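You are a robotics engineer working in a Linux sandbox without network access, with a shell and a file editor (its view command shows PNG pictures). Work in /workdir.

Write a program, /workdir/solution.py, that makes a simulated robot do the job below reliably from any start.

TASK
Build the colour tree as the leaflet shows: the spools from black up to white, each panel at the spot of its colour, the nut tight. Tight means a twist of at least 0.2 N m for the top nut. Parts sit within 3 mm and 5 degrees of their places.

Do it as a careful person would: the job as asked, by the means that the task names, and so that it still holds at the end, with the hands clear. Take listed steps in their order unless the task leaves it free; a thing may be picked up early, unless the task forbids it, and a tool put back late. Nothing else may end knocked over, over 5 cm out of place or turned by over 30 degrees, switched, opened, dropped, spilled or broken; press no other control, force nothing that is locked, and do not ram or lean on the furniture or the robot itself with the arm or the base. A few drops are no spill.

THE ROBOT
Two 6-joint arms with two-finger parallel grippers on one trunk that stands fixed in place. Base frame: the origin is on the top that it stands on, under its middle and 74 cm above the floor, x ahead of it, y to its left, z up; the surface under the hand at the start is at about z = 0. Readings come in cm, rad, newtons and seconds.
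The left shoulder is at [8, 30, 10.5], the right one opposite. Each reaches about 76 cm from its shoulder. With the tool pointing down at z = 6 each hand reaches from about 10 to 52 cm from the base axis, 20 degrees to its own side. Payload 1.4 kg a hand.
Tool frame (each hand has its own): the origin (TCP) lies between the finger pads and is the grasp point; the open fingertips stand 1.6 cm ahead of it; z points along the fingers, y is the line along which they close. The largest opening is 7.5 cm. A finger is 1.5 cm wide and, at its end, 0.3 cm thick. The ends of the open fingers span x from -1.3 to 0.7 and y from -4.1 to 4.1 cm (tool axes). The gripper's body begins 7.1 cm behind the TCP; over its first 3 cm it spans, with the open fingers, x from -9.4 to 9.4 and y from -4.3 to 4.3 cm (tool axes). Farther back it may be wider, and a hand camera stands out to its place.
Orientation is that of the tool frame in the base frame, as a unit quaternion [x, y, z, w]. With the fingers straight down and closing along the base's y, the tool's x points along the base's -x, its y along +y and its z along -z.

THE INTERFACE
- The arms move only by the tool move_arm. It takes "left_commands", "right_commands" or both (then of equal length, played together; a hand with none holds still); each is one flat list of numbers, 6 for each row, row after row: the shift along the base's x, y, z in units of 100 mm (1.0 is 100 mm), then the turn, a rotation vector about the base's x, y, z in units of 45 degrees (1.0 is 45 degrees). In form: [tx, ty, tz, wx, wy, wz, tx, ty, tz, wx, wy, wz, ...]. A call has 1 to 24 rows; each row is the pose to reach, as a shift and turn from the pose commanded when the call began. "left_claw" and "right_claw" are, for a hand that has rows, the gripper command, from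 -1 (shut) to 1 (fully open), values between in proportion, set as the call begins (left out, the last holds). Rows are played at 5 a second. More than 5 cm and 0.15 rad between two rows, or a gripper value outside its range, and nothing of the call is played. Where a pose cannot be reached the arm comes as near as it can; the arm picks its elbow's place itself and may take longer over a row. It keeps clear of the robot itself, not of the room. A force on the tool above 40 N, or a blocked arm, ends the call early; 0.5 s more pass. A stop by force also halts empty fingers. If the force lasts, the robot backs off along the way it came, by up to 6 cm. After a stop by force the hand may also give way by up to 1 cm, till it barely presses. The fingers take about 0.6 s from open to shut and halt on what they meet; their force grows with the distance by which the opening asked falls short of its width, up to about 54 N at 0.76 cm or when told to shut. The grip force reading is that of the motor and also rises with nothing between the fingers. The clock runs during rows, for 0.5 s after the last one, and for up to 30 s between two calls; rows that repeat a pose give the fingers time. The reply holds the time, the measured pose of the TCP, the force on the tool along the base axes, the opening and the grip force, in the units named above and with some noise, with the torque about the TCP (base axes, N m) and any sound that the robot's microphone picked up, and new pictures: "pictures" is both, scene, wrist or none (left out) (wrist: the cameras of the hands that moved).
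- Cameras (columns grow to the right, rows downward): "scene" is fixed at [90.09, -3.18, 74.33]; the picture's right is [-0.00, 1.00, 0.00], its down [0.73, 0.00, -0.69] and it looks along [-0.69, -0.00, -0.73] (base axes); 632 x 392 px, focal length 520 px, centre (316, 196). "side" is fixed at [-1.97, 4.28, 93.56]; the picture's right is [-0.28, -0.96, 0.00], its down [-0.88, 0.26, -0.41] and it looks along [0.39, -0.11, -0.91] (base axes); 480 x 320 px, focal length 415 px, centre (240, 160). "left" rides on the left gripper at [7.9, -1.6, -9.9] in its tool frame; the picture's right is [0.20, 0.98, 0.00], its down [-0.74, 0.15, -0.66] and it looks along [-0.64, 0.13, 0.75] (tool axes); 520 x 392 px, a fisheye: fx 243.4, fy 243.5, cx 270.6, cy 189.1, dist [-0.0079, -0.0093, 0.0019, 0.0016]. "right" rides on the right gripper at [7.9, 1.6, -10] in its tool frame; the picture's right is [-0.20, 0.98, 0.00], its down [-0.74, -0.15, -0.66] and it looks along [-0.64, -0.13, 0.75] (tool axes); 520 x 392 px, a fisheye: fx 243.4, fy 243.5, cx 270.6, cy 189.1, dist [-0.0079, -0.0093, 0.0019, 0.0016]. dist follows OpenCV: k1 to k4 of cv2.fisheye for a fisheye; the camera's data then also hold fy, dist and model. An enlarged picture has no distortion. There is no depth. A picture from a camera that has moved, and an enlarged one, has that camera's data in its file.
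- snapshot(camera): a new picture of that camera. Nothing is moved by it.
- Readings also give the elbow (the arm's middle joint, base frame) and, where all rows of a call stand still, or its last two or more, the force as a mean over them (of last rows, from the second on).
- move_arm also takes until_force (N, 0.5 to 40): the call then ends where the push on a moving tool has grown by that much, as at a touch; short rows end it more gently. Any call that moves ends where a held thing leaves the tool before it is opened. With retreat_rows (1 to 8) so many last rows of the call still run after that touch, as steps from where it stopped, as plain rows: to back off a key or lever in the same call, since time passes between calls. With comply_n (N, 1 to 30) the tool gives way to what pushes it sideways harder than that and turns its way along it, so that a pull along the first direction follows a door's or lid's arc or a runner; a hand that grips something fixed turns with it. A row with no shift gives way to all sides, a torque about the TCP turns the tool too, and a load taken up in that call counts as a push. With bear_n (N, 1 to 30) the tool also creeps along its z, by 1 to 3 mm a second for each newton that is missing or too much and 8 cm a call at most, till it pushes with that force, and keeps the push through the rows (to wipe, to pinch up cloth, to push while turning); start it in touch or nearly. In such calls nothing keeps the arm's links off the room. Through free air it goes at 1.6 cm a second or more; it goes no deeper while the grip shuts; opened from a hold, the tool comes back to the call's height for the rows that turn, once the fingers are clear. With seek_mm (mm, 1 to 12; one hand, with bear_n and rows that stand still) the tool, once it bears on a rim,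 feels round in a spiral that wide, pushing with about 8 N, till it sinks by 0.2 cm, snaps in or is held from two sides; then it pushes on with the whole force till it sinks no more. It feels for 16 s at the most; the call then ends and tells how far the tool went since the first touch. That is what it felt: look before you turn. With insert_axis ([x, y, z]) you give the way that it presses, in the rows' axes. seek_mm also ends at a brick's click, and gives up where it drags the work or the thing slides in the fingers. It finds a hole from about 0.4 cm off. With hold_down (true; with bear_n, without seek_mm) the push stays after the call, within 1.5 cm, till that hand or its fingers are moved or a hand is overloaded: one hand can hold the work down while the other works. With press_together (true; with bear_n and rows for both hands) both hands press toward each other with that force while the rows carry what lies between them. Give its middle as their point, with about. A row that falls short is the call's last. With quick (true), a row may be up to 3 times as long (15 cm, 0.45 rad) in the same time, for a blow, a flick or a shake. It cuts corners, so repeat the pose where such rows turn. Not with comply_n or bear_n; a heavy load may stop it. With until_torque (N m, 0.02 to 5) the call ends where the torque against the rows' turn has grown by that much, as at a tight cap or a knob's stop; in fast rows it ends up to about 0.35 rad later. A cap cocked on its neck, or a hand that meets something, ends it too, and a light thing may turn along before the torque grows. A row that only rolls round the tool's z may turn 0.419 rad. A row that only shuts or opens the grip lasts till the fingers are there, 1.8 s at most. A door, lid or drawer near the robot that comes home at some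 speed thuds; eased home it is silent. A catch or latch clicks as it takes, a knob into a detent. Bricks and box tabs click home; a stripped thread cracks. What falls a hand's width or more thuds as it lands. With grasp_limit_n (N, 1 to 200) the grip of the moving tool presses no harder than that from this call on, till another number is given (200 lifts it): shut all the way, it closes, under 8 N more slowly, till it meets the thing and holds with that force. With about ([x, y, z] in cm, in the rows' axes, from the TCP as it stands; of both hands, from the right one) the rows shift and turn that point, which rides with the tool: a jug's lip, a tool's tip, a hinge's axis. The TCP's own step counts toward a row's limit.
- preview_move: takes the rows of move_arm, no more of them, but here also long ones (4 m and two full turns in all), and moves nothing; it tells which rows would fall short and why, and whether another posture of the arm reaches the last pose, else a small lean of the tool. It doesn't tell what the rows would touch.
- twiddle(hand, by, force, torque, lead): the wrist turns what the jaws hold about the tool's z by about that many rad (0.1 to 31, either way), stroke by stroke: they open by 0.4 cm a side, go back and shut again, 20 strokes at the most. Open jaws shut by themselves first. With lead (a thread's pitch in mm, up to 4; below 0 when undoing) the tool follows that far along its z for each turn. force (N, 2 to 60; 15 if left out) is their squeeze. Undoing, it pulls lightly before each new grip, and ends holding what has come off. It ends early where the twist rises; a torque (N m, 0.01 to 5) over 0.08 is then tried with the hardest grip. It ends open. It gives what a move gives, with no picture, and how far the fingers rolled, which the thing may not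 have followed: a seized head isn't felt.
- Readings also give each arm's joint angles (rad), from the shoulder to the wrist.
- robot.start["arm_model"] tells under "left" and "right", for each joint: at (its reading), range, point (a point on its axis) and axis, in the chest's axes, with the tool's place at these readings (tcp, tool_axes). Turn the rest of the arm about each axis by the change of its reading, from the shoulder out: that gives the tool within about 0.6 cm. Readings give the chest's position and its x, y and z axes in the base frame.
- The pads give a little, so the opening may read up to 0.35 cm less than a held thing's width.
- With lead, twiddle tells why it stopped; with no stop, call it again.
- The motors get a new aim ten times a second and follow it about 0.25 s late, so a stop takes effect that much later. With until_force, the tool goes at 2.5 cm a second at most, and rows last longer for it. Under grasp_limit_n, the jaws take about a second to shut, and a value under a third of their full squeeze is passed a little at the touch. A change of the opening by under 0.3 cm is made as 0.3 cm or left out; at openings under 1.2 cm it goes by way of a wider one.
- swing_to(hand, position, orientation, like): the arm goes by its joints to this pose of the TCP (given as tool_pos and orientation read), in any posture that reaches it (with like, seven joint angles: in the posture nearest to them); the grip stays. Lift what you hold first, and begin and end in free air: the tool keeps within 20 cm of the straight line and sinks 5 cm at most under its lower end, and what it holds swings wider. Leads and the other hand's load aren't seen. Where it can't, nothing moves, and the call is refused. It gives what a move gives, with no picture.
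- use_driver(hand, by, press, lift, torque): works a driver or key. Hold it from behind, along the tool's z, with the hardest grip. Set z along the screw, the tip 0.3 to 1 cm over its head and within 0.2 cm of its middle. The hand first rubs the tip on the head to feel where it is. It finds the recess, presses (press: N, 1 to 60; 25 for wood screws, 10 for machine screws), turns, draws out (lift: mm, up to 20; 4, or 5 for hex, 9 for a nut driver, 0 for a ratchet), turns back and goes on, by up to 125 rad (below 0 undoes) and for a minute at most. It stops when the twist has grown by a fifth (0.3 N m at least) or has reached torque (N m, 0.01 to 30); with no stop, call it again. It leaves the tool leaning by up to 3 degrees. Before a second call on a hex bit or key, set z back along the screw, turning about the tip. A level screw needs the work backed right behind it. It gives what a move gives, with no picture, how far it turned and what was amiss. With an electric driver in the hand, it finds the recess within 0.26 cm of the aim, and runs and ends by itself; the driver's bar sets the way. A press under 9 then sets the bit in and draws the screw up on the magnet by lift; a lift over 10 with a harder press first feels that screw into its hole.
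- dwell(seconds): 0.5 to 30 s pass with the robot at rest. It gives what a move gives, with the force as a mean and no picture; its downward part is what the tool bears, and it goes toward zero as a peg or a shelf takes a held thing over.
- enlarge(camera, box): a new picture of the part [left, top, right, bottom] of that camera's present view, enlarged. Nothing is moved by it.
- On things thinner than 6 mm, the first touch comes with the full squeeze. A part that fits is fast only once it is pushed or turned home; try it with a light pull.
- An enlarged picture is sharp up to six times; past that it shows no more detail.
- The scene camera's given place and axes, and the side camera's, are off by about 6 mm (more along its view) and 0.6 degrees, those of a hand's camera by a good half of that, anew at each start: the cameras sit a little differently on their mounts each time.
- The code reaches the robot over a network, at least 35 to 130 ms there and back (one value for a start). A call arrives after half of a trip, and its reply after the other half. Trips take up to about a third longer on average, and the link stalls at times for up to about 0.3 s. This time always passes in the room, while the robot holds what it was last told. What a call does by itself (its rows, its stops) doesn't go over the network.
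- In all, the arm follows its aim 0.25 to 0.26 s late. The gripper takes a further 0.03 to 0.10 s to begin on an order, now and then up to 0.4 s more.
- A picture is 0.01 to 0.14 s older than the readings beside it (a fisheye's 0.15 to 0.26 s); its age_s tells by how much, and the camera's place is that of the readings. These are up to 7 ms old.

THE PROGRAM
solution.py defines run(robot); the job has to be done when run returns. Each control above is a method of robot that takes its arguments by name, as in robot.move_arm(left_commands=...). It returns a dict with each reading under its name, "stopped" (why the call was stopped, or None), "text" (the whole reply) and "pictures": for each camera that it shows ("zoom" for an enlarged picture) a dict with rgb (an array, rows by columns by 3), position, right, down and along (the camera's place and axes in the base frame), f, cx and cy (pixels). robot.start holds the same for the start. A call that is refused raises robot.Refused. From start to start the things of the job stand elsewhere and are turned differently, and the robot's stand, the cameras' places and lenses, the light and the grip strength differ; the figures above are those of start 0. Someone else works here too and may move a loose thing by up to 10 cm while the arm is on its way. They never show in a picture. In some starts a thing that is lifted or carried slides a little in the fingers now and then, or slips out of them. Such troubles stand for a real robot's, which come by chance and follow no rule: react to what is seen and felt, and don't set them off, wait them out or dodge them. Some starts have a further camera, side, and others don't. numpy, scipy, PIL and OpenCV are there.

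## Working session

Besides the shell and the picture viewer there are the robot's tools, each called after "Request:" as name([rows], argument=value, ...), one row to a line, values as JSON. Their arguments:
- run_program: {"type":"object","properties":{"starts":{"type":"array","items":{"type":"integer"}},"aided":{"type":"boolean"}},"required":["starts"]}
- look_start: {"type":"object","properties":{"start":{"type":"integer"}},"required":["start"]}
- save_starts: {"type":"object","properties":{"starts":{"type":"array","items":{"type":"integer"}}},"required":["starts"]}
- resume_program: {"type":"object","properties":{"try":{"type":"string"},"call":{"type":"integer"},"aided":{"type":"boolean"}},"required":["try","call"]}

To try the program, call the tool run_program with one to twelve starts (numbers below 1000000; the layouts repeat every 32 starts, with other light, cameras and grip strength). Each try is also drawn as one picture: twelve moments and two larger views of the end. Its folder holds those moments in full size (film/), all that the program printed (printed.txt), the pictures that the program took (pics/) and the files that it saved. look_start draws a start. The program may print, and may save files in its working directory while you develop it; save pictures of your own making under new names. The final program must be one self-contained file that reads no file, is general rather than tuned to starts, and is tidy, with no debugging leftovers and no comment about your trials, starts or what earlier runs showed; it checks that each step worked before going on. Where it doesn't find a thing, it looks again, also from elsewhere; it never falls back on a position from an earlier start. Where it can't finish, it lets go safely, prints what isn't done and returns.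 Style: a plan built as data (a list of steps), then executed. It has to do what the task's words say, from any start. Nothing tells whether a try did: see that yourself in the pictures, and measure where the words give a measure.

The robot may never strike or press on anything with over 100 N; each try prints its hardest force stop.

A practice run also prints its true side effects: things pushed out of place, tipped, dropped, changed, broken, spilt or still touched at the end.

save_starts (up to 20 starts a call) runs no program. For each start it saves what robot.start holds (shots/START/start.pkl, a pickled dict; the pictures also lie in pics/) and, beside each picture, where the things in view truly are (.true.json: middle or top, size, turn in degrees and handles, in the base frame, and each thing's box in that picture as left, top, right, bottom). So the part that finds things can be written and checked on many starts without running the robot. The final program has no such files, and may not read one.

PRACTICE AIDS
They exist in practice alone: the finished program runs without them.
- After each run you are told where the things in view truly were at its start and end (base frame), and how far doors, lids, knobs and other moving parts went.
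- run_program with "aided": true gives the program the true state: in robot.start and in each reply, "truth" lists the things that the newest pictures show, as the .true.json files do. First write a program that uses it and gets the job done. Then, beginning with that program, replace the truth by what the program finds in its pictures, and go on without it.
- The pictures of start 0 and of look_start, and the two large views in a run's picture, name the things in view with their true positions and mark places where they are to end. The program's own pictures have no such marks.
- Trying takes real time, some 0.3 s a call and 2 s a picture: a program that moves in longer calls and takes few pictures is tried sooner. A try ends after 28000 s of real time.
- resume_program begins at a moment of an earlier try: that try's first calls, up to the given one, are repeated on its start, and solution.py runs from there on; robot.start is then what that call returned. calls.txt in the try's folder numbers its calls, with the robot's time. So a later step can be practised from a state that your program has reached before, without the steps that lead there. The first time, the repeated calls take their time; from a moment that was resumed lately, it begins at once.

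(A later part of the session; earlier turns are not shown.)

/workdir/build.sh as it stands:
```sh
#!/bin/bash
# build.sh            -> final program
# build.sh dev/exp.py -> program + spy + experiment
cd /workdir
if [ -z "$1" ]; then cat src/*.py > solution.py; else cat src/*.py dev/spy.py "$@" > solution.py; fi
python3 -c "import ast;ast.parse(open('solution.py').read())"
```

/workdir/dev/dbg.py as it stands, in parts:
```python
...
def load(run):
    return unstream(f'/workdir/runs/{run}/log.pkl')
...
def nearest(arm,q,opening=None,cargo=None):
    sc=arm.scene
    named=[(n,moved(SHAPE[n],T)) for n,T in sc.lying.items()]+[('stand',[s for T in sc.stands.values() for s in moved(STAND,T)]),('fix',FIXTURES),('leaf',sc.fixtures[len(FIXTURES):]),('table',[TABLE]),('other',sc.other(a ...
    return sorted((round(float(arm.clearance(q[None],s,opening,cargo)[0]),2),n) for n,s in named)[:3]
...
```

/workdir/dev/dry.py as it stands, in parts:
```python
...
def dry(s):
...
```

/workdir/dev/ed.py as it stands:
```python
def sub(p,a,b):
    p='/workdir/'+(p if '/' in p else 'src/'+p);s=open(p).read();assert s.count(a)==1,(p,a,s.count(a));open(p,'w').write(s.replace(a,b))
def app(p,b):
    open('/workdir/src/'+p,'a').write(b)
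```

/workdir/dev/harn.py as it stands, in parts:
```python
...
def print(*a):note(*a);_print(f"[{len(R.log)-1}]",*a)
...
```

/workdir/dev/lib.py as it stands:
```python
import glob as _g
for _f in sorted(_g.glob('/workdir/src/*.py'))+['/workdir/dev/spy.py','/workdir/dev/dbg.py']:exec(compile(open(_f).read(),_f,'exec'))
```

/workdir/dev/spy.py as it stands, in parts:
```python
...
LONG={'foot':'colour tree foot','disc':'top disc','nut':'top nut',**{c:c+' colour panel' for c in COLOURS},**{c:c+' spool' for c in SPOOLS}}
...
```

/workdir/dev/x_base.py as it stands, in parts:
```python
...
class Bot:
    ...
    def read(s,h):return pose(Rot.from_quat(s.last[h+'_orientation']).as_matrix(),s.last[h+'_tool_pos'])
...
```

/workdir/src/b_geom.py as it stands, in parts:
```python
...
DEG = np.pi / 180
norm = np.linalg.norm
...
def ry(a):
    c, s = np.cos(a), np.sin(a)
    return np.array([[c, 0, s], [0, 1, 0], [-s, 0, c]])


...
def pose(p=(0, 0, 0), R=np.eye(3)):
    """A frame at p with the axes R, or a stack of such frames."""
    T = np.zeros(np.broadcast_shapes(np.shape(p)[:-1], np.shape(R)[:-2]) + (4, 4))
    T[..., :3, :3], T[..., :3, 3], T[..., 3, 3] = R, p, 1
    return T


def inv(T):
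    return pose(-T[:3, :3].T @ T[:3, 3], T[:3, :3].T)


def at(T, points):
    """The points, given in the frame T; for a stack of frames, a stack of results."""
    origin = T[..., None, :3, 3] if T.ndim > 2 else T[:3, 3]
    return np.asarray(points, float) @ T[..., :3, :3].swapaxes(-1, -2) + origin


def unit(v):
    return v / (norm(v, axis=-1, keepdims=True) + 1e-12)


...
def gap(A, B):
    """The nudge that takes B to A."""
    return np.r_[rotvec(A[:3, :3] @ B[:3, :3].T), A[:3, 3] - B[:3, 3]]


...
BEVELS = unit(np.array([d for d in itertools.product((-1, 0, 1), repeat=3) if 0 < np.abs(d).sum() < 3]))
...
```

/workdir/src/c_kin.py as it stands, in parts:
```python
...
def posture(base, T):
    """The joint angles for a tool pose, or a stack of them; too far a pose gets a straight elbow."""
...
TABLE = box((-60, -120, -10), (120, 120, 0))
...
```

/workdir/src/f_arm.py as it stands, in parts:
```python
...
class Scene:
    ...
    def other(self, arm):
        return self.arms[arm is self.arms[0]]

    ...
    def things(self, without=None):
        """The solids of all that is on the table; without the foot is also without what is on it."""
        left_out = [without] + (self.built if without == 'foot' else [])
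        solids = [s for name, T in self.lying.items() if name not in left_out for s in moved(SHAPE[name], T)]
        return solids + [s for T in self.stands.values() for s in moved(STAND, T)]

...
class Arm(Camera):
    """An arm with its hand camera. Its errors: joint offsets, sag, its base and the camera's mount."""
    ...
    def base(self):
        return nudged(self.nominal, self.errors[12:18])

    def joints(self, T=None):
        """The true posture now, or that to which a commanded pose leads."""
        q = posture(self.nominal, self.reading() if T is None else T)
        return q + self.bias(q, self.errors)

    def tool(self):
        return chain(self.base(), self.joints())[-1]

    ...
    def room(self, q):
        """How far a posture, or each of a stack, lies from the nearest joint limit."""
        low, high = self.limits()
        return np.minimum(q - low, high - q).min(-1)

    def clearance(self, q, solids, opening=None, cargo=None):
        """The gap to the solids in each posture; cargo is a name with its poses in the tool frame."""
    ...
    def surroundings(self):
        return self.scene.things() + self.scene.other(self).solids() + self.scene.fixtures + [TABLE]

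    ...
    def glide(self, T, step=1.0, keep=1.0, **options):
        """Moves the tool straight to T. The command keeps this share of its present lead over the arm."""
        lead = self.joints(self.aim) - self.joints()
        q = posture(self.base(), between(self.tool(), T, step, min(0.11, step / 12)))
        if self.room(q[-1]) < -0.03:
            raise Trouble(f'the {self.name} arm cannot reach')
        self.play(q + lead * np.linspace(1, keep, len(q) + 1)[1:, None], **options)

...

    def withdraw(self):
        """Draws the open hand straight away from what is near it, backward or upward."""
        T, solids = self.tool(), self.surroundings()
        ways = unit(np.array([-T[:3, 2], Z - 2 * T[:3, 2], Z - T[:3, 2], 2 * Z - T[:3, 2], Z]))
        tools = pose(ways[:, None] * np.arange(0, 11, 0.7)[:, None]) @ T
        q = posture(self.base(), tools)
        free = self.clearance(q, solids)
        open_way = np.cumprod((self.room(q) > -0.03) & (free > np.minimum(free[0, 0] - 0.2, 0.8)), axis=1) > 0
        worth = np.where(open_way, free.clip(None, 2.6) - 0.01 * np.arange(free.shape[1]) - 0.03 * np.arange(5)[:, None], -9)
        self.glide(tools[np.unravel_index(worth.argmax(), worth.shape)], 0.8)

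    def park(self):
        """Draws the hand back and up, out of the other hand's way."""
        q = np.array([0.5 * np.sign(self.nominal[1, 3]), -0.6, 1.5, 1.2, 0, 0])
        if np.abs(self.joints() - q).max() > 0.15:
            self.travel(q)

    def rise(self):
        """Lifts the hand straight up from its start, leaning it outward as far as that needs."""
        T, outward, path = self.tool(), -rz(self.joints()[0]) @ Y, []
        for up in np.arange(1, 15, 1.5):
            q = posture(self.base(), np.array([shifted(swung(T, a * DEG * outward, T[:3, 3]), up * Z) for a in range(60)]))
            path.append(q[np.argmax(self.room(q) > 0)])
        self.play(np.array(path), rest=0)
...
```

```bash
cd /workdir && export OMP_NUM_THREADS=1 OPENBLAS_NUM_THREADS=1 && python3 - <<'E'
exec(open('dev/ed.py').read())
s=open('src/f_arm.py').read()
a=s.index('    def withdraw(self):');b=s.index('    def park(self):')
s=s[:a]+'''    def withdraw(self):
        """Draws the open hand away from what is near it, in a few straight legs: backward if it can."""
        solids, T = self.surroundings(), self.tool()
        least = min(self.clearance(self.joints()[None], solids)[0] - 0.2, 0.8)
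        steps = np.arange(0, 11, 0.7)
        for _ in range(4):
            back = -T[:3, 2]
            ways = unit(np.array([back, Z + 2 * back, Z + back, 2 * Z + back, Z, *BEVELS @ T[:3, :3].T]))
            pitched = np.array([[T @ pose(R=ry(rate * s * DEG)) for s in steps] for rate in (0, -2.5, 2.5)])
            tools = pose(ways[:, None] * steps[:, None]) @ pitched[:, None]
            q = posture(self.base(), tools)
            free = self.clearance(q, solids)
            open_way = np.cumprod((self.room(q) > -0.03) & (free > least), axis=-1) > 0
            cost = 0.015 * steps + 0.03 * np.arange(len(ways)).clip(0, 8)[:, None] + np.array([0, 0.2, 0.2])[:, None, None]
            worth = free.clip(None, 2.6) + 0.05 * (tools[..., :3, 3] - T[:3, 3]) @ (back + Z) * (free < 2) - cost
            best = np.unravel_index(np.where(open_way, worth, -9).argmax(), worth.shape)
            T = tools[best]
            if best[-1]:
                self.glide(T, 0.8)
            if free[best] > 2 or not best[-1]:
                return

'''+s[b:]
open('src/f_arm.py','w').write(s)
E
cat > /tmp/t.py <<'E'
__name__='y'
exec(open('dev/dry.py').read())
_w=Arm.withdraw
def w(self):
    c=self.scene.robot.calls;T=self.tool();t=time.time();_w(self);q=self.joints();f=nearest(self,q)[0]
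    if self.scene.robot.calls-c>1 or f[0]<2:print('  ',self.scene.robot.calls-c,f,at(inv(T),self.tool()[:3,3]),round(norm(gap(T,self.tool())[:3])/DEG),round(time.time()-t,2))
Arm.withdraw=w
for s in sys.argv[1:]:dry(int(s))
E
python3 /tmp/t.py 6 0 2 >/tmp/o1 & python3 /tmp/t.py 13 7 10 > /tmp/o2; wait; cat /tmp/o1 /tmp/o2
```

```text
   2 (2.6, 'fix') [ -4.97  -0.   -13.72] 26 0.28
   2 (2.63, 'white') [-0.73 -3.5  -8.37] 21 0.4
   2 (2.64, 'purple') [-4.6   0.   -8.55] 0 0.43
   2 (2.65, 'blue') [ 6.42  0.   -8.11] 0 0.39
   2 (2.64, 'foot') [ 0.  -0.  -9.1] 0 0.37
6 bla 18 dar 19 mid 19 lig 17 whi 17 yel 41 ora 19 red 20 pur 39 blu 27 gre 18 dis 16 nut 16 tig 37 cle 1 rows 2855 cpu 35
   2 (2.89, 'blue') [-4.2  -0.   -8.67] 0 0.38
0 bla 20 dar 18 mid 17 lig 18 whi 15 yel 37 ora 27 red 27 pur 37 blu 48 gre 19 dis 15 nut 16 tig 36 cle 1 rows 2934 cpu 24
   4 (2.63, 'fix') [ -4.68  -0.   -33.54] 26 0.59
   2 (2.5, 'blue') [-2.86  2.97 -7.11] 16 0.4
   2 (2.62, 'green') [-3.3  -1.48 -6.76] 0 0.4
2 bla 22 dar 29 mid 17 lig 17 whi 15 yel 25 ora 40 red 38 pur 18 blu 18 gre 19 dis 16 nut 15 tig 35 cle 1 rows 2792 cpu 18
   3 (3.08, 'foot') [11.16  3.46 -4.9 ] 0 0.54
13 bla 18 dar 18 mid 18 lig 16 whi 15 yel 27 ora 41 red 44 pur 19 blu 17 gre 28 dis 16 nut 16 tig 35 cle 1 rows 2853 cpu 38
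   2 (3.17, 'orange') [ 2.17 -0.   -9.51] 0 0.37
   2 (2.6, 'other') [-1.4 -0.  -7.7] 0 0.37
   2 (2.7, 'foot') [-0.99 -0.99 -8.4 ] 0 0.45
   2 (2.66, 'green') [ 5.96 -0.   -7.58] 0 0.48
7 bla 18 dar 18 mid 18 lig 16 whi 17 yel 27 ora 40 red 49 pur 19 blu 20 gre 28 dis 16 nut 30 tig 35 cle 1 rows 2997 cpu 26
   2 (2.75, 'fix') [ 3.44  0.   -8.52] 0 0.46
10 bla 19 dar 18 mid 18 lig 18 whi 16 yel 26 ora 38 red 17 pur 18 blu 51 gre 29 dis 17 nut 16 tig 35 cle 1 rows 2968 cpu 25
```

```bash
cd /workdir && export OMP_NUM_THREADS=1 OPENBLAS_NUM_THREADS=1 && python3 - <<'E'
exec(open('dev/ed.py').read())
sub('f_arm.py',"""        solids, T = self.surroundings(), self.tool()
        least = min(self.clearance(self.joints()[None], solids)[0] - 0.2, 0.8)
""","""        scene, T = self.scene, self.tool()
        solids = scene.things() + scene.other(self).solids() + [TABLE]
        least = min(self.clearance(self.joints()[None], self.surroundings())[0] - 0.2, 0.8)
""")
sub('f_arm.py',"""            open_way = np.cumprod((self.room(q) > -0.03) & (free > least), axis=-1) > 0
""","""            clear = np.minimum(free, self.clearance(q, scene.fixtures)) > least
            open_way = np.cumprod((self.room(q) > -0.03) & clear, axis=-1) > 0
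""")
E
python3 /tmp/t.py 6 2 >/tmp/o1 & python3 /tmp/t.py 13 > /tmp/o2; wait; cat /tmp/o1 /tmp/o2; ./build.sh dev/harn.py
cat > dev/mon.sh <<'E'
while true; do echo "$(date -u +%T) $(free -m | awk '/Mem/{print $3}') $(ps -eo pcpu,rss,cmd --sort=-pcpu | awk 'NR>1&&NR<5{printf "%s/%d/%s ",$1,$2/1000,$4}')"; sleep 60; done > /tmp/mon.txt
E
nohup bash dev/mon.sh >/dev/null 2>&1 &
```

```text
   2 (1.39, 'fix') [-3.96 -3.46 -7.13] 21 0.48
   2 (2.64, 'purple') [-4.6   0.   -8.55] 0 0.56
   2 (2.65, 'blue') [ 6.42 -0.   -8.11] 0 0.43
   2 (2.64, 'foot') [-0.   0.  -9.1] 0 0.49
6 bla 18 dar 19 mid 19 lig 16 whi 17 yel 41 ora 19 red 20 pur 39 blu 27 gre 18 dis 16 nut 16 tig 37 cle 1 rows 2856 cpu 42
   2 (2.5, 'blue') [-2.86  2.97 -7.11] 16 0.42
   2 (2.62, 'green') [-3.3  -1.48 -6.76] 0 0.45
2 bla 19 dar 29 mid 17 lig 17 whi 15 yel 25 ora 40 red 38 pur 18 blu 18 gre 19 dis 16 nut 15 tig 35 cle 1 rows 2752 cpu 27
   3 (3.08, 'foot') [11.16  3.46 -4.9 ] 0 0.71
13 bla 18 dar 18 mid 18 lig 16 whi 15 yel 27 ora 41 red 44 pur 19 blu 17 gre 28 dis 16 nut 16 tig 35 cle 1 rows 2853 cpu 46
```

Request:
run_program(starts=[33,35,46], aided=true)

```text
start 33: the program ran to its end; ended at 1611 s after 1806 calls; force stops 0; side effects: none; picture: runs/032_start33/film.png
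truly, at the start (base frame, cm): colour tree foot middle [38.1, 9.5, 8.2], turned -97.0 degrees; black spool middle [18.6, -7.7, 1.2], turned 62.0 degrees; dark grey spool middle [27.2, 24.8, 1.2], turned 29.0 degrees; middle grey spool middle [24.3, -0.8, 1.2], turned 31.0 degrees; light grey spool middle [22.6, 6.6, 1.2], turned 121.0 degrees; white spool middle [38.0, 26.3, 1.2], turned -59.0 degrees; red colour panel middle [44.3, -11.8, 7.4], turned 12.0 degrees; orange colour panel middle [45.2, 40.0, 7.4], turned 6.0 degrees; yellow colour panel middle [45.6, -17.8, 7.4], turned 12.0 degrees; green colour panel middle [43.0, -5.7, 7.4], turned 12.0 degrees; blue colour panel middle [45.9, 33.8, 7.4], turned 6.0 degrees; purple colour panel middle [44.5, 46.1, 7.4], turned 6.0 degrees; top disc middle [21.3, 14.3, 0.4], turned 77.0 degrees; top nut middle [21.5, -17.4, 0.9], turned 34.0 degrees; slotted stand middle [43.2, -12.2, 1.1], turned 12.0 degrees; slotted stand middle [44.0, 39.6, 1.1], turned 6.0 degrees
truly, at the end (base frame, cm): colour tree foot middle [38.1, 9.6, 8.2], turned -97.0 degrees; black spool middle [38.2, 9.5, 3.8], turned 80.0 degrees; dark grey spool middle [38.2, 9.5, 6.2], turned 71.0 degrees; middle grey spool middle [38.2, 9.5, 8.6], turned 51.0 degrees; light grey spool middle [38.2, 9.6, 11.0], turned 94.0 degrees; white spool middle [38.2, 9.5, 13.3], turned -158.0 degrees; red colour panel middle [37.5, 3.7, 7.8], turned -97.0 degrees; orange colour panel middle [43.1, 6.3, 7.7], turned -37.0 degrees; yellow colour panel middle [43.5, 11.8, 7.8], turned 23.0 degrees; green colour panel middle [38.8, 15.4, 7.8], turned 84.0 degrees; blue colour panel middle [33.4, 13.1, 7.8], turned 143.0 degrees; purple colour panel middle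 [32.8, 7.3, 7.8], turned -157.0 degrees; top disc middle [38.2, 9.5, 14.9], turned 40.0 degrees; top nut middle [38.1, 9.6, 16.2], turned 141.0 degrees; flat brush middle [27.2, -75.6, 17.1], turned 97.0 degrees; flat brush middle [26.2, -76.1, 16.8], turned 98.0 degrees
[1302] Trouble with "start the nut on its thread": no hand gets it to the rod
[1551] Trouble with "start the nut on its thread": it does not go in
[1806] The colour tree is built.

start 35: the program ran to its end; ended at 832 s after 646 calls; force stops 0; side effects: none; picture: runs/032_start35/film.png
truly, at the start (base frame, cm): colour tree foot middle [32.0, 4.5, 8.2], turned -79.0 degrees; black spool middle [23.1, -10.9, 1.2], turned -129.0 degrees; dark grey spool middle [24.8, 20.4, 1.2], turned 25.0 degrees; middle grey spool middle [25.9, -27.7, 1.2], turned 81.0 degrees; light grey spool middle [15.2, -3.0, 1.2], turned 35.0 degrees; white spool middle [13.5, 26.4, 1.2], turned 159.0 degrees; red colour panel middle [38.9, -15.5, 7.4], turned 26.0 degrees; orange colour panel middle [43.7, 29.4, 7.4], turned -45.0 degrees; yellow colour panel middle [41.6, -21.1, 7.4], turned 26.0 degrees; green colour panel middle [36.2, -9.9, 7.4], turned 26.0 degrees; blue colour panel middle [39.4, 25.0, 7.4], turned -45.0 degrees; purple colour panel middle [48.1, 33.9, 7.4], turned -45.0 degrees; top disc middle [49.3, 50.3, 0.4], turned -11.0 degrees; top nut middle [13.9, -14.5, 0.9], turned -47.0 degrees; slotted stand middle [42.7, 30.2, 1.1], turned -45.0 degrees; slotted stand middle [37.9, -16.3, 1.1], turned 26.0 degrees
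truly, at the end (base frame, cm): colour tree foot middle [32.0, 4.5, 8.2], turned -79.0 degrees; black spool middle [32.0, 4.5, 3.8], turned -119.0 degrees; dark grey spool middle [32.0, 4.4, 6.2], turned 78.0 degrees; middle grey spool middle [32.1, 4.5, 8.6], turned 36.0 degrees; light grey spool middle [32.0, 4.5, 11.0], turned -47.0 degrees; white spool middle [13.5, 26.4, 1.2], turned 159.0 degrees; red colour panel middle [38.9, -15.5, 7.4], turned 26.0 degrees; orange colour panel middle [43.7, 29.4, 7.4], turned -45.0 degrees; yellow colour panel middle [41.6, -21.1, 7.4], turned 26.0 degrees; green colour panel middle [36.2, -9.9, 7.4], turned 26.0 degrees; blue colour panel middle [39.4, 25.0, 7.4], turned -45.0 degrees; purple colour panel middle [48.1, 33.9, 7.4], turned -45.0 degrees; top disc middle [49.3, 50.3, 0.4], turned -11.0 degrees; top nut middle [13.9, -14.5, 0.9], turned -47.0 degrees; slotted stand middle [42.7, 30.2, 1.1], turned -45.0 degrees; slotted stand middle [37.9, -16.3, 1.1], turned 26.0 degrees
[318] Trouble with "put the white spool on the rod": no hand can reach it
[402] Trouble with "put the white spool on the rod": no hand can reach it
[484] Trouble with "put the white spool on the rod": no hand can reach it
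[564] Trouble with "put the white spool on the rod": no hand can reach it
[646] Trouble with "put the white spool on the rod": no hand can reach it
[646] Not done: put the white spool on the rod; put the yellow panel in its slot; put the orange panel in its slot; put the red panel in its slot; put the purple panel in its slot; put the blue panel in its slot; put the green panel in its slot; put the disc on the rod; start the nut on its thread; tighten the nut; clear the hands

start 46: the program ran to its end; ended at 1526 s after 1567 calls; force stops 0; side effects: none; picture: runs/032_start46/film.png
truly, at the start (base frame, cm): colour tree foot middle [36.5, 1.8, 8.2], turned -24.0 degrees; black spool middle [26.8, -16.7, 1.2], turned -66.0 degrees; dark grey spool middle [14.4, 18.7, 1.2], turned -168.0 degrees; middle grey spool middle [11.8, -13.6, 1.2], turned 167.0 degrees; light grey spool middle [20.0, -7.0, 1.2], turned -99.0 degrees; white spool middle [23.3, 17.9, 1.2], turned -1.0 degrees; red colour panel middle [41.4, -25.4, 7.4], turned 25.0 degrees; orange colour panel middle [44.6, 25.6, 7.4], turned -19.0 degrees; yellow colour panel middle [44.1, -31.0, 7.4], turned 25.0 degrees; green colour panel middle [38.8, -19.7, 7.4], turned 25.0 degrees; blue colour panel middle [42.6, 19.7, 7.4], turned -19.0 degrees; purple colour panel middle [46.5, 31.5, 7.4], turned -19.0 degrees; top disc middle [30.2, 35.1, 0.4], turned 140.0 degrees; top nut middle [30.1, -40.2, 0.9], turned -62.0 degrees; slotted stand middle [40.4, -26.1, 1.1], turned 25.0 degrees; slotted stand middle [43.3, 25.8, 1.1], turned -19.0 degrees
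truly, at the end (base frame, cm): colour tree foot middle [36.5, 1.8, 8.2], turned -24.0 degrees; black spool middle [36.6, 1.8, 3.8], turned -54.0 degrees; dark grey spool middle [36.6, 1.7, 6.2], turned 65.0 degrees; middle grey spool middle [36.5, 1.8, 8.6], turned 47.0 degrees; light grey spool middle [36.6, 1.8, 11.0], turned 165.0 degrees; white spool middle [36.5, 1.8, 13.3], turned -25.0 degrees; red colour panel middle [41.9, -0.6, 7.8], turned -24.0 degrees; orange colour panel middle [41.2, 5.2, 7.8], turned 36.0 degrees; yellow colour panel middle [35.9, 7.6, 7.8], turned 96.0 degrees; green colour panel middle [31.1, 4.1, 7.8], turned 156.0 degrees; blue colour panel middle [31.8, -1.7, 7.8], turned -144.0 degrees; purple colour panel middle [37.1, -4.1, 7.8], turned -84.0 degrees; top disc middle [36.5, 1.8, 14.9], turned 32.0 degrees; top nut middle [36.5, 1.8, 16.2], turned 103.0 degrees; slotted stand middle [40.5, -26.0, 1.1], turned 25.0 degrees; slotted stand middle [43.6, 25.7, 1.1], turned -18.0 degrees
[175] Trouble with "put the dark grey spool on the rod": the dark grey part is not where it was
[1567] The colour tree is built.
```

```bash
awk 'NR%5==2' /tmp/mon.txt
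```

```text
05:14:17 703 19.9/176/-u 13.4/177/-u 13.2/177/-u 
05:19:17 1366 24.2/391/-u 24.1/391/-u 23.0/390/-u 
05:24:17 1558 23.9/420/-u 21.1/545/-u 15.7/391/-u 
05:29:17 1562 24.1/546/-u 18.3/420/-u 13.3/391/-u 
05:34:17 1046 16.2/420/-u 11.8/391/-u 0.4/16/-I 
05:39:17 1051 14.3/420/-u 10.8/391/-u 0.4/16/-I 
05:44:18 1058 13.5/420/-u 10.4/391/-u 0.4/16/-I 
05:49:18 1062 12.5/420/-u 10.4/391/-u 0.3/16/-I 
05:54:18 1054 11.1/420/-u 9.7/391/-u 0.3/16/-I 
05:59:18 1064 10.0/420/-u 9.2/391/-u 0.3/14/-I 
06:04:18 1048 9.0/420/-u 8.3/391/-u 0.3/14/-I 
06:09:18 1039 8.3/420/-u 7.7/391/-u 0.3/14/-I 
06:14:18 654 7.0/391/-u 0.3/14/-I 0.3/14/--firecracker-init 
```

```bash
cd /workdir; grep -v '   w ' runs/032_start33/notes.txt | cut -c1-150 | sed -n '22,200p'
```

```text
[345]  loc l 0.61/156 [ 0.  -0.1 -0. ] err[-0.39 -0.16  0.07] tilt 0.2/0
[389]  confirm 0.73/580 0.62/312 0.86/550 0.71/252 [0.03 0.06 0.03] [-0.1  0.   0. ]
[389] > put the yellow panel in its slot
[395]  loc r 0.56/210 [-0.1  0.2  0.1] err[-0.58 -0.06 -0.03] tilt 2.0/2 yaw -0.0
[400]  empty True 0.99/22 cant 0.1
[402]  loc r 0.71/174 [ 0.3 -0.   0. ] err[-0.53 -0.14  0.12] tilt 1.4/1 yaw -0.2
[404]  loc r 0.71/174 [0. 0. 0.] err[-0.51 -0.14  0.13] tilt 1.5/1 yaw -0.2
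[483]  confirm 0.71/525 0.77/60 0.78/648 0.63/389 0.83/914 0.83/338 0.85/591 0.87/426 [-0.05 -0.    0.01] [ 0.2  0.3 -0.1]
[483] > put the orange panel in its slot
[489]  loc l 0.76/238 [-0.1 -0.2  0. ] err[-0.35 -0.06 -0.05] tilt 1.9/2 yaw 0.4
[495]  empty True 0.91/29 cant 0.1
[497]  loc l 0.82/220 [-0.   0.   0.1] err[-0.4  -0.05  0.11] tilt 1.0/1 yaw -0.2
[499]  loc l 0.82/220 [ 0. -0.  0.] err[-0.39 -0.05  0.11] tilt 1.0/1 yaw -0.2
[610]  confirm 0.69/931 0.74/135 0.79/623 0.68/492 0.78/668 0.91/470 0.84/917 0.79/329 [-0.03 -0.02  0.01] [-3.2  0.1  0. ]
[610] > put the red panel in its slot
[618]  loc r 0.68/218 [ 0.1 -0.1  0.1] err[-0.4  -0.22 -0.06] tilt 2.1/2 yaw -0.4
[625]  empty True 0.98/30 cant 0.1
[627]  loc r 0.83/198 [ 0.  -0.   0.1] err[-0.45 -0.24  0.09] tilt 0.7/0 yaw -0.2
[629]  loc r 0.83/200 [0. 0. 0.] err[-0.47 -0.24  0.11] tilt 0.9/0 yaw -0.2
[633]  loc r 0.84/200 [ 0.   0.1 -0. ] err[-0.22 -0.3   0.01] tilt 84.6/85 yaw -0.3
[636]  loc l 0.72/188 [-0.1 -0.   0. ] err[-0.47 -0.36 -0.02] tilt 84.8/85 yaw -0.5
[645]  loc l 0.68/198 [ 0.1 -0.  -0.2] err[-0.36 -0.4  -0.2 ] tilt 84.7/85 yaw -0.5
[650]  loc l 0.59/196 [-0.   0.1  0. ] err[-0.27 -0.18  0.1 ] tilt 92.5/92 yaw -0.3
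[654]  loc r 0.72/208 [ 0.  -0.1 -0.1] err[-0.32 -0.29  0.  ] tilt 92.5/92 yaw -0.2
[664]  loc r 0.71/162 [-0.1  0.   0.1] err[-0.39 -0.24  0.03] tilt 92.4/92 yaw -0.2
[760]  confirm 0.78/951 0.77/316 0.77/717 0.67/491 0.62/216 0.76/204 0.78/967 0.69/427 [0.02 0.01 0.  ] [-0.1  0.1  0.1]
[760] > put the purple panel in its slot
[768]  loc l 0.78/149 [-0.3 -0.7  0. ] err[-0.67 -0.16 -0.15] tilt 2.3/2 yaw 4.0
[777]  empty True 0.98/22 cant -0.2
[779]  loc l 0.56/146 [0.4 0.1 0.1] err[-0.29 -0.34  0.06] tilt 1.6/0 yaw -0.9
[781]  loc l 0.62/137 [ 0.2  0.1 -0.1] err[-0.1  -0.28  0.01] tilt 1.8/0 yaw -1.1
[786] locate failed purple 0.37/146
[789]  loc r 0.53/192 [-0.1  0.6  0.1] err[-0.64  0.01  0.1 ] tilt 14.6/15 yaw -0.8
[798]  loc r 0.57/120 [ 0.1 -0.  -0. ] err[-0.6  -0.04  0.11] tilt 14.4/15 yaw -0.9
[874]  confirm 0.65/858 0.59/310 0.75/537 0.28/312 0.81/1308 0.72/439 [-0.06 -0.03 -0.01] [-0.2 -0.2 -0.2]
[874] > put the blue panel in its slot
[880]  loc l 0.60/210 [-0.  -0.7  0.1] err[-0.67  0.04  0.05] tilt 2.9/3 yaw 0.0
[886]  empty True 0.98/32 cant -0.0
[888]  loc l 0.79/168 [ 0.2 -0.   0. ] err[-0.63  0.03  0.12] tilt 1.0/0 yaw 0.3
[890]  loc l 0.80/168 [-0. -0.  0.] err[-0.66  0.02  0.16] tilt 1.1/0 yaw 0.3
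[894]  loc l 0.82/166 [-0.1  0.1  0.1] err[-0.65  0.17  0.08] tilt 78.0/78 yaw -0.3
[897]  loc r 0.54/170 [-0.  -0.1 -0.1] err[-0.7   0.08 -0.04] tilt 78.2/78 yaw -0.3
[906]  loc r 0.48/188 [ 0.1 -0.1 -0.1] err[-0.62 -0.04 -0.06] tilt 78.2/78 yaw -0.3
[911]  loc r 0.56/188 [ 0.  -0.1  0. ] err[-0.36 -0.26  0.11] tilt 89.9/90 yaw -0.9
[914]  loc l 0.57/210 [-0.1  0.2 -0.1] err[-0.54 -0.08 -0.02] tilt 89.8/90 yaw -0.6
[923]  loc l 0.72/146 [ 0.1  0.  -0.1] err[-0.37 -0.07 -0.15] tilt 89.4/90 yaw -0.7
[993]  confirm 0.57/1374 0.58/337 0.67/815 0.39/508 [-0.01  0.01  0.02] [ 0.   0.  -0.2]
[993] > put the green panel in its slot
[999]  loc r 0.61/171 [ 0.4 -0.1  0. ] err[-0.51 -0.19 -0.06] tilt 2.3/2 yaw -0.4
[1007]  empty True 0.98/22 cant 0.2
[1009]  loc r 0.64/155 [-0.1  0.   0.1] err[-0.66 -0.15  0.15] tilt 0.8/0 yaw -0.1
[1011]  loc r 0.62/155 [-0. -0.  0.] err[-0.71 -0.16  0.16] tilt 0.8/0 yaw -0.1
[1015]  loc r 0.57/147 [0.1 0.2 0. ] err[-0.81 -0.01  0.05] tilt 39.2/40 yaw 0.5
[1018]  loc l 0.57/180 [ 0.2 -0.   0.1] err[-0.57  0.01  0.09] tilt 39.0/40 yaw 0.3
[1027]  loc l 0.66/138 [ 0.1 -0.2  0. ] err[-0.45 -0.04 -0.03] tilt 39.4/39 yaw -0.2
[1079]  confirm 0.53/1458 0.60/305 0.60/1187 0.59/362 [ 0.05 -0.05  0.02] [-0.2 -0.2  0.1]
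[1079] > put the disc on the rod
[1085]  loc r 0.76/238 [-0.5  0.2  0.1] err[-0.63 -0.01  0.14] tilt 0.1/0
[1092]  loc r 0.76/212 [-0.   0.  -0.1] err[-0.61 -0.08  0.16] tilt 0.3/0
[1144]  confirm 0.51/1146 0.82/420 0.73/1446 0.71/324 0.68/1126 0.81/369 [-0.01  0.02  0.02] [ 0.1  0.2 -0. ]
[1144] > start the nut on its thread
[1186]  loc r 0.62/170 [0.  0.1 0. ] err[-0.54  0.   -0.03] tilt 0.1/0
[1192]  loc r 0.55/160 [0.  0.1 0. ] err[-0.5  -0.03  0.04] tilt 0.1/0
[1237]  loc r 0.64/170 [ 0. -0.  0.] err[-0.56 -0.04 -0.04] tilt 0.0/0
[1244]  loc r 0.61/158 [0.1 0.  0.1] err[-0.61  0.02  0.08] tilt 0.6/1
[1291]  loc r 0.52/170 [-0.2  0.3 -0.1] err[-0.6   0.16 -0.12] tilt 0.1/0
[1298]  loc r 0.61/158 [ 0.  -0.3  0.2] err[-0.44 -0.08  0.18] tilt 0.6/1
[1302] Trouble with "start the nut on its thread": no hand gets it to the rod
[1302] regain
[1390] survey foot [-0.5 -0.1] 0.2 nut 0.2 base [[-0.5, 0.1], [-0.4, -0.2]] t 1164
[1396]  loc l 0.72/176 [0.2 0.  0. ] err[-0.4  -0.06 -0.02] tilt 0.1/0
[1404]  loc l 0.70/166 [-0.  -0.1  0.1] err[-0.49 -0.13  0.07] tilt 0.1/0
[1551] Trouble with "start the nut on its thread": it does not go in
[1551] regain
[1649] > tighten the nut
[1805] > clear the hands
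[1806] The colour tree is built.
[1806] cpu 261
```

View /workdir/runs/032_start33/film.png

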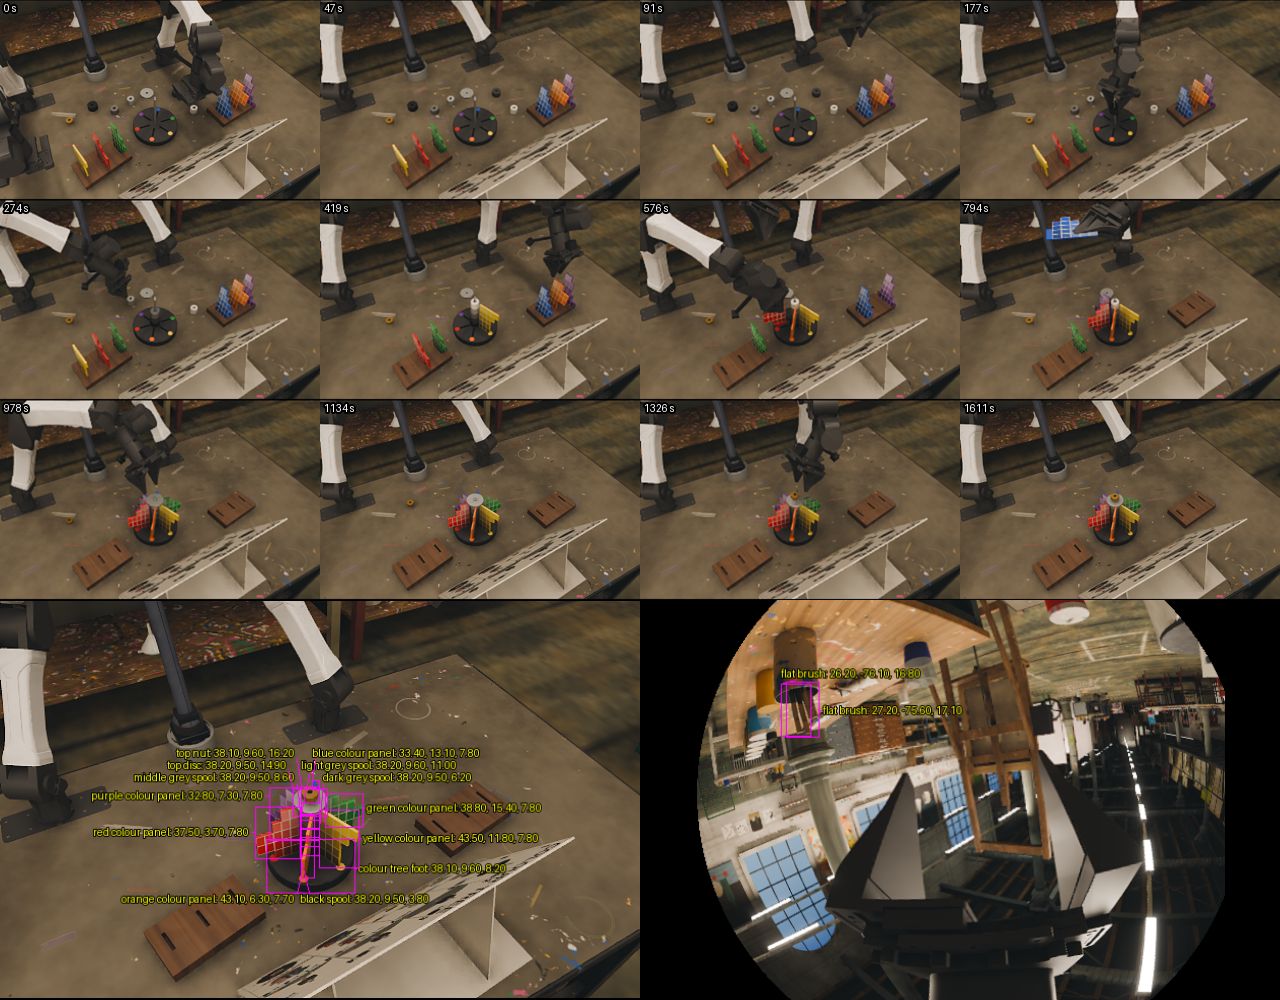

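```bash
cd /workdir && export OMP_NUM_THREADS=1 OPENBLAS_NUM_THREADS=1 && awk -F'[][]' '$2>499 && $2<612' runs/032_start33/notes.txt | cut -c1-110; awk -F'[][]' '$2>1404' runs/032_start33/notes.txt | cut -c1-110; cat > /tmp/t.py <<'E'
exec(open('dev/lib.py').read())
L=load('032_start33');last=None
for i,(n,k,r) in enumerate(L):
    if not isinstance(r,dict):continue
    for t in r.get('truth') or []:
        if t['name']==LONG['orange'] and i>570:
            v=(t['centre'],t['tilt'],t['yaw'])
            if v!=last:print(i,v);last=v;T=t
print(T)
for i,(n,k,r) in enumerate(L):
    if i>1640 and n=='move_arm' and ('until_torque' in k):
        s='left' if 'left_commands' in k else 'right';print(i,r['stopped'],r[s+'_torque'],r[s+'_contact_force'],r[s+'_gripper_width'],r[s+'_tool_pos'][2])
E
python3 /tmp/t.py
```

```text
[517]   w 0.67/635 4 [ 1.65 -0.21  3.05] [-0.1  0.1 -0.8] Fz -1
[533]   w 0.73/486 4 [-0.36 -0.09  1.92] [ 0.   1.  -0.5] Fz 1
[548]   w 0.74/504 4 [-0.06  0.11  2.07] [ 0.   0.8 -0.3] Fz 1
[563]   w 0.74/507 4 [0.02 0.1  1.81] [ 0.   0.8 -0.3] Fz 1
[578]   w 0.74/507 4 [-0.02 -0.01  1.8 ] [-0.   0.9 -0.3] Fz 2
[593]   w 0.72/468 4 [-0.04 -0.01  0.82] [-0.1  1.  -0.3] Fz 1
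[610]  confirm 0.69/931 0.74/135 0.79/623 0.68/492 0.78/668 0.91/470 0.84/917 0.79/329 [-0.03 -0.02  0.01] [-3
[610] > put the red panel in its slot
[1413]   w 0.60/1063 2 [ 0.15 -0.17 18.08] [0.8] Fz -1
[1422]   w 0.56/1070 2 [ 0.01 -0.32 16.64] [1.1] Fz 2
[1430]   w 0.56/1071 2 [ 0.04  0.02 16.67] [1.] Fz 1
[1438]   w 0.56/1019 2 [ 0.05 -0.01 16.21] [0.2] Fz 5
[1448]   w 0.58/1055 2 [-0.17 -0.16 16.68] [0.3] Fz 2
[1456]   w 0.57/1059 2 [-0.03  0.02 16.69] [0.2] Fz 2
[1464]   w 0.56/1020 2 [ 0.05 -0.01 16.21] [0.2] Fz 5
[1474]   w 0.57/1075 2 [-0.06 -0.28 16.72] [0.3] Fz 1
[1482]   w 0.56/1050 2 [ 0.12 -0.04 16.62] [0.2] Fz 0
[1490]   w 0.57/1041 2 [ 0.03  0.01 16.64] [0.1] Fz 0
[1498]   w 0.57/1014 2 [ 0.06 -0.03 16.21] [0.3] Fz 6
[1508]   w 0.53/1071 2 [-0.11 -0.17 16.59] [0.4] Fz 1
[1516]   w 0.57/1062 2 [ 0.03 -0.01 16.75] [0.2] Fz 0
[1524]   w 0.50/1017 2 [ 0.03 -0.04 16.22] [0.2] Fz 6
[1534]   w 0.49/1047 2 [-0.12 -0.24 16.56] [0.5] Fz 2
[1542]   w 0.50/1060 2 [ 0.02 -0.04 16.75] [0.2] Fz 0
[1550]   w 0.51/1015 2 [ 0.02 -0.04 16.23] [0.2] Fz 4
[1551] Trouble with "start the nut on its thread": it does not go in
[1551] regain
[1561]   w 0.54/1048 2 [-0.18 -0.29 18.12] [0.9] Fz 1
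[1570]   w 0.53/1077 2 [-0.16 -0.23 16.83] [0.7] Fz 0
[1578]   w 0.52/1023 2 [ 0.03  0.02 16.53] [0.8] Fz 1
[1586]   w 0.53/1026 2 [ 0.01 -0.05 16.22] [0.1] Fz 8
[1596]   w 0.54/1066 2 [-0.11 -0.24 16.6 ] [0.1] Fz 0
[1604]   w 0.54/1056 2 [ 0.11  0.07 16.69] [0.2] Fz 1
[1612]   w 0.54/1045 2 [ 0.   -0.07 16.62] [0.1] Fz 1
[1620]   w 0.54/1040 2 [ 0.01 -0.06 16.22] [0.2] Fz 7
[1630]   w 0.54/1060 2 [-0.13 -0.24 16.56] [0.6] Fz 1
[1638]   w 0.54/1070 2 [ 0.03 -0.02 16.67] [0.5] Fz 1
[1646]   w 0.53/1045 2 [ 0.01 -0.05 16.2 ] [0.2] Fz 7
[1649] > tighten the nut
[1805] > clear the hands
[1806] The colour tree is built.
[1806] cpu 261
571 ([42.9, 6.0, 9.5], 1, -37.0)
579 ([42.9, 6.0, 8.5], 1, -37.0)
594 ([42.9, 6.0, 7.7], 1, -37.0)
595 ([43.0, 6.3, 7.8], 3, -37.0)
596 ([43.0, 6.3, 7.7], 3, -37.0)
1517 ([43.1, 6.3, 7.7], 3, -37.0)
{'name': 'orange colour panel', 'centre': [43.1, 6.3, 7.7], 'size': [7.5, 0.5, 13.5], 'yaw': -37.0, 'tilt': 3, 'foot_top_z': [1.0, 14.5]}
1662 None [-0.02, 0.16, 0.08] [-2.7, 0.4, -0.4] 2.67 17.96
1666 None [0.0, 0.14, 0.05] [-2.5, 1.0, 1.5] 2.69 17.99
1670 None [0.03, 0.18, 0.02] [-2.4, 0.4, 1.4] 2.69 17.95
1674 None [0.03, 0.24, 0.07] [-1.7, 1.1, 1.4] 2.69 17.98
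1685 None [0.06, 0.18, 0.04] [-2.3, -0.3, 0.0] 2.67 17.81
1689 None [0.05, 0.09, 0.1] [-2.0, 0.7, -0.2] 2.58 17.77
1693 None [0.17, 0.22, 0.08] [-2.2, -0.5, -0.9] 2.51 17.74
1697 None [-0.07, 0.32, 0.1] [-1.3, -0.3, 0.9] 2.53 17.69
1708 None [-0.12, 0.25, 0.03] [-1.0, 0.6, -0.1] 2.53 17.71
1712 None [-0.02, 0.24, 0.1] [-1.6, 0.1, 0.3] 2.53 17.6
1716 None [-0.04, 0.27, 0.1] [-1.9, -0.3, -0.3] 2.53 17.66
1720 None [-0.06, 0.29, 0.07] [-2.2, -0.1, 0.2] 2.53 17.65
1731 None [-0.05, 0.26, 0.06] [-0.6, -1.1, 0.2] 2.53 17.6
1735 None [-0.05, 0.27, 0.06] [-1.4, 1.0, 0.2] 2.53 17.58
1739 None [-0.04, 0.32, 0.08] [-2.0, -0.6, 1.0] 2.53 17.51
1743 None [-0.05, 0.25, 0.08] [-1.1, 0.4, -0.4] 2.53 17.48
1754 None [-0.08, 0.33, 0.05] [-2.6, 0.5, -0.6] 2.53 17.56
1758 None [-0.04, 0.28, 0.05] [-0.1, -1.3, -0.1] 2.53 17.51
1762 None [-0.06, 0.3, 0.07] [-1.5, -0.1, 0.6] 2.53 17.44
1766 None [-0.04, 0.27, 0.04] [-1.9, -0.6, 0.2] 2.53 17.31
1777 None [-0.08, 0.33, 0.05] [-1.6, -0.3, 0.0] 2.53 17.32
1781 None [-0.03, 0.25, 0.03] [0.7, -2.7, 0.1] 2.53 17.32
1785 stopped in row 13 (left hand): the torque grew by the amount asked; the commanded pose is now the measured one [0.08, 0.12, -0.28] [3.0, 0.0, 2.5] 2.53 17.37
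1796 stopped in row 3 (left hand): the torque grew by the amount asked; the commanded pose is now the measured one [0.05, -0.03, -0.28] [-1.1, 3.2, -0.1] 2.71 17.57
```

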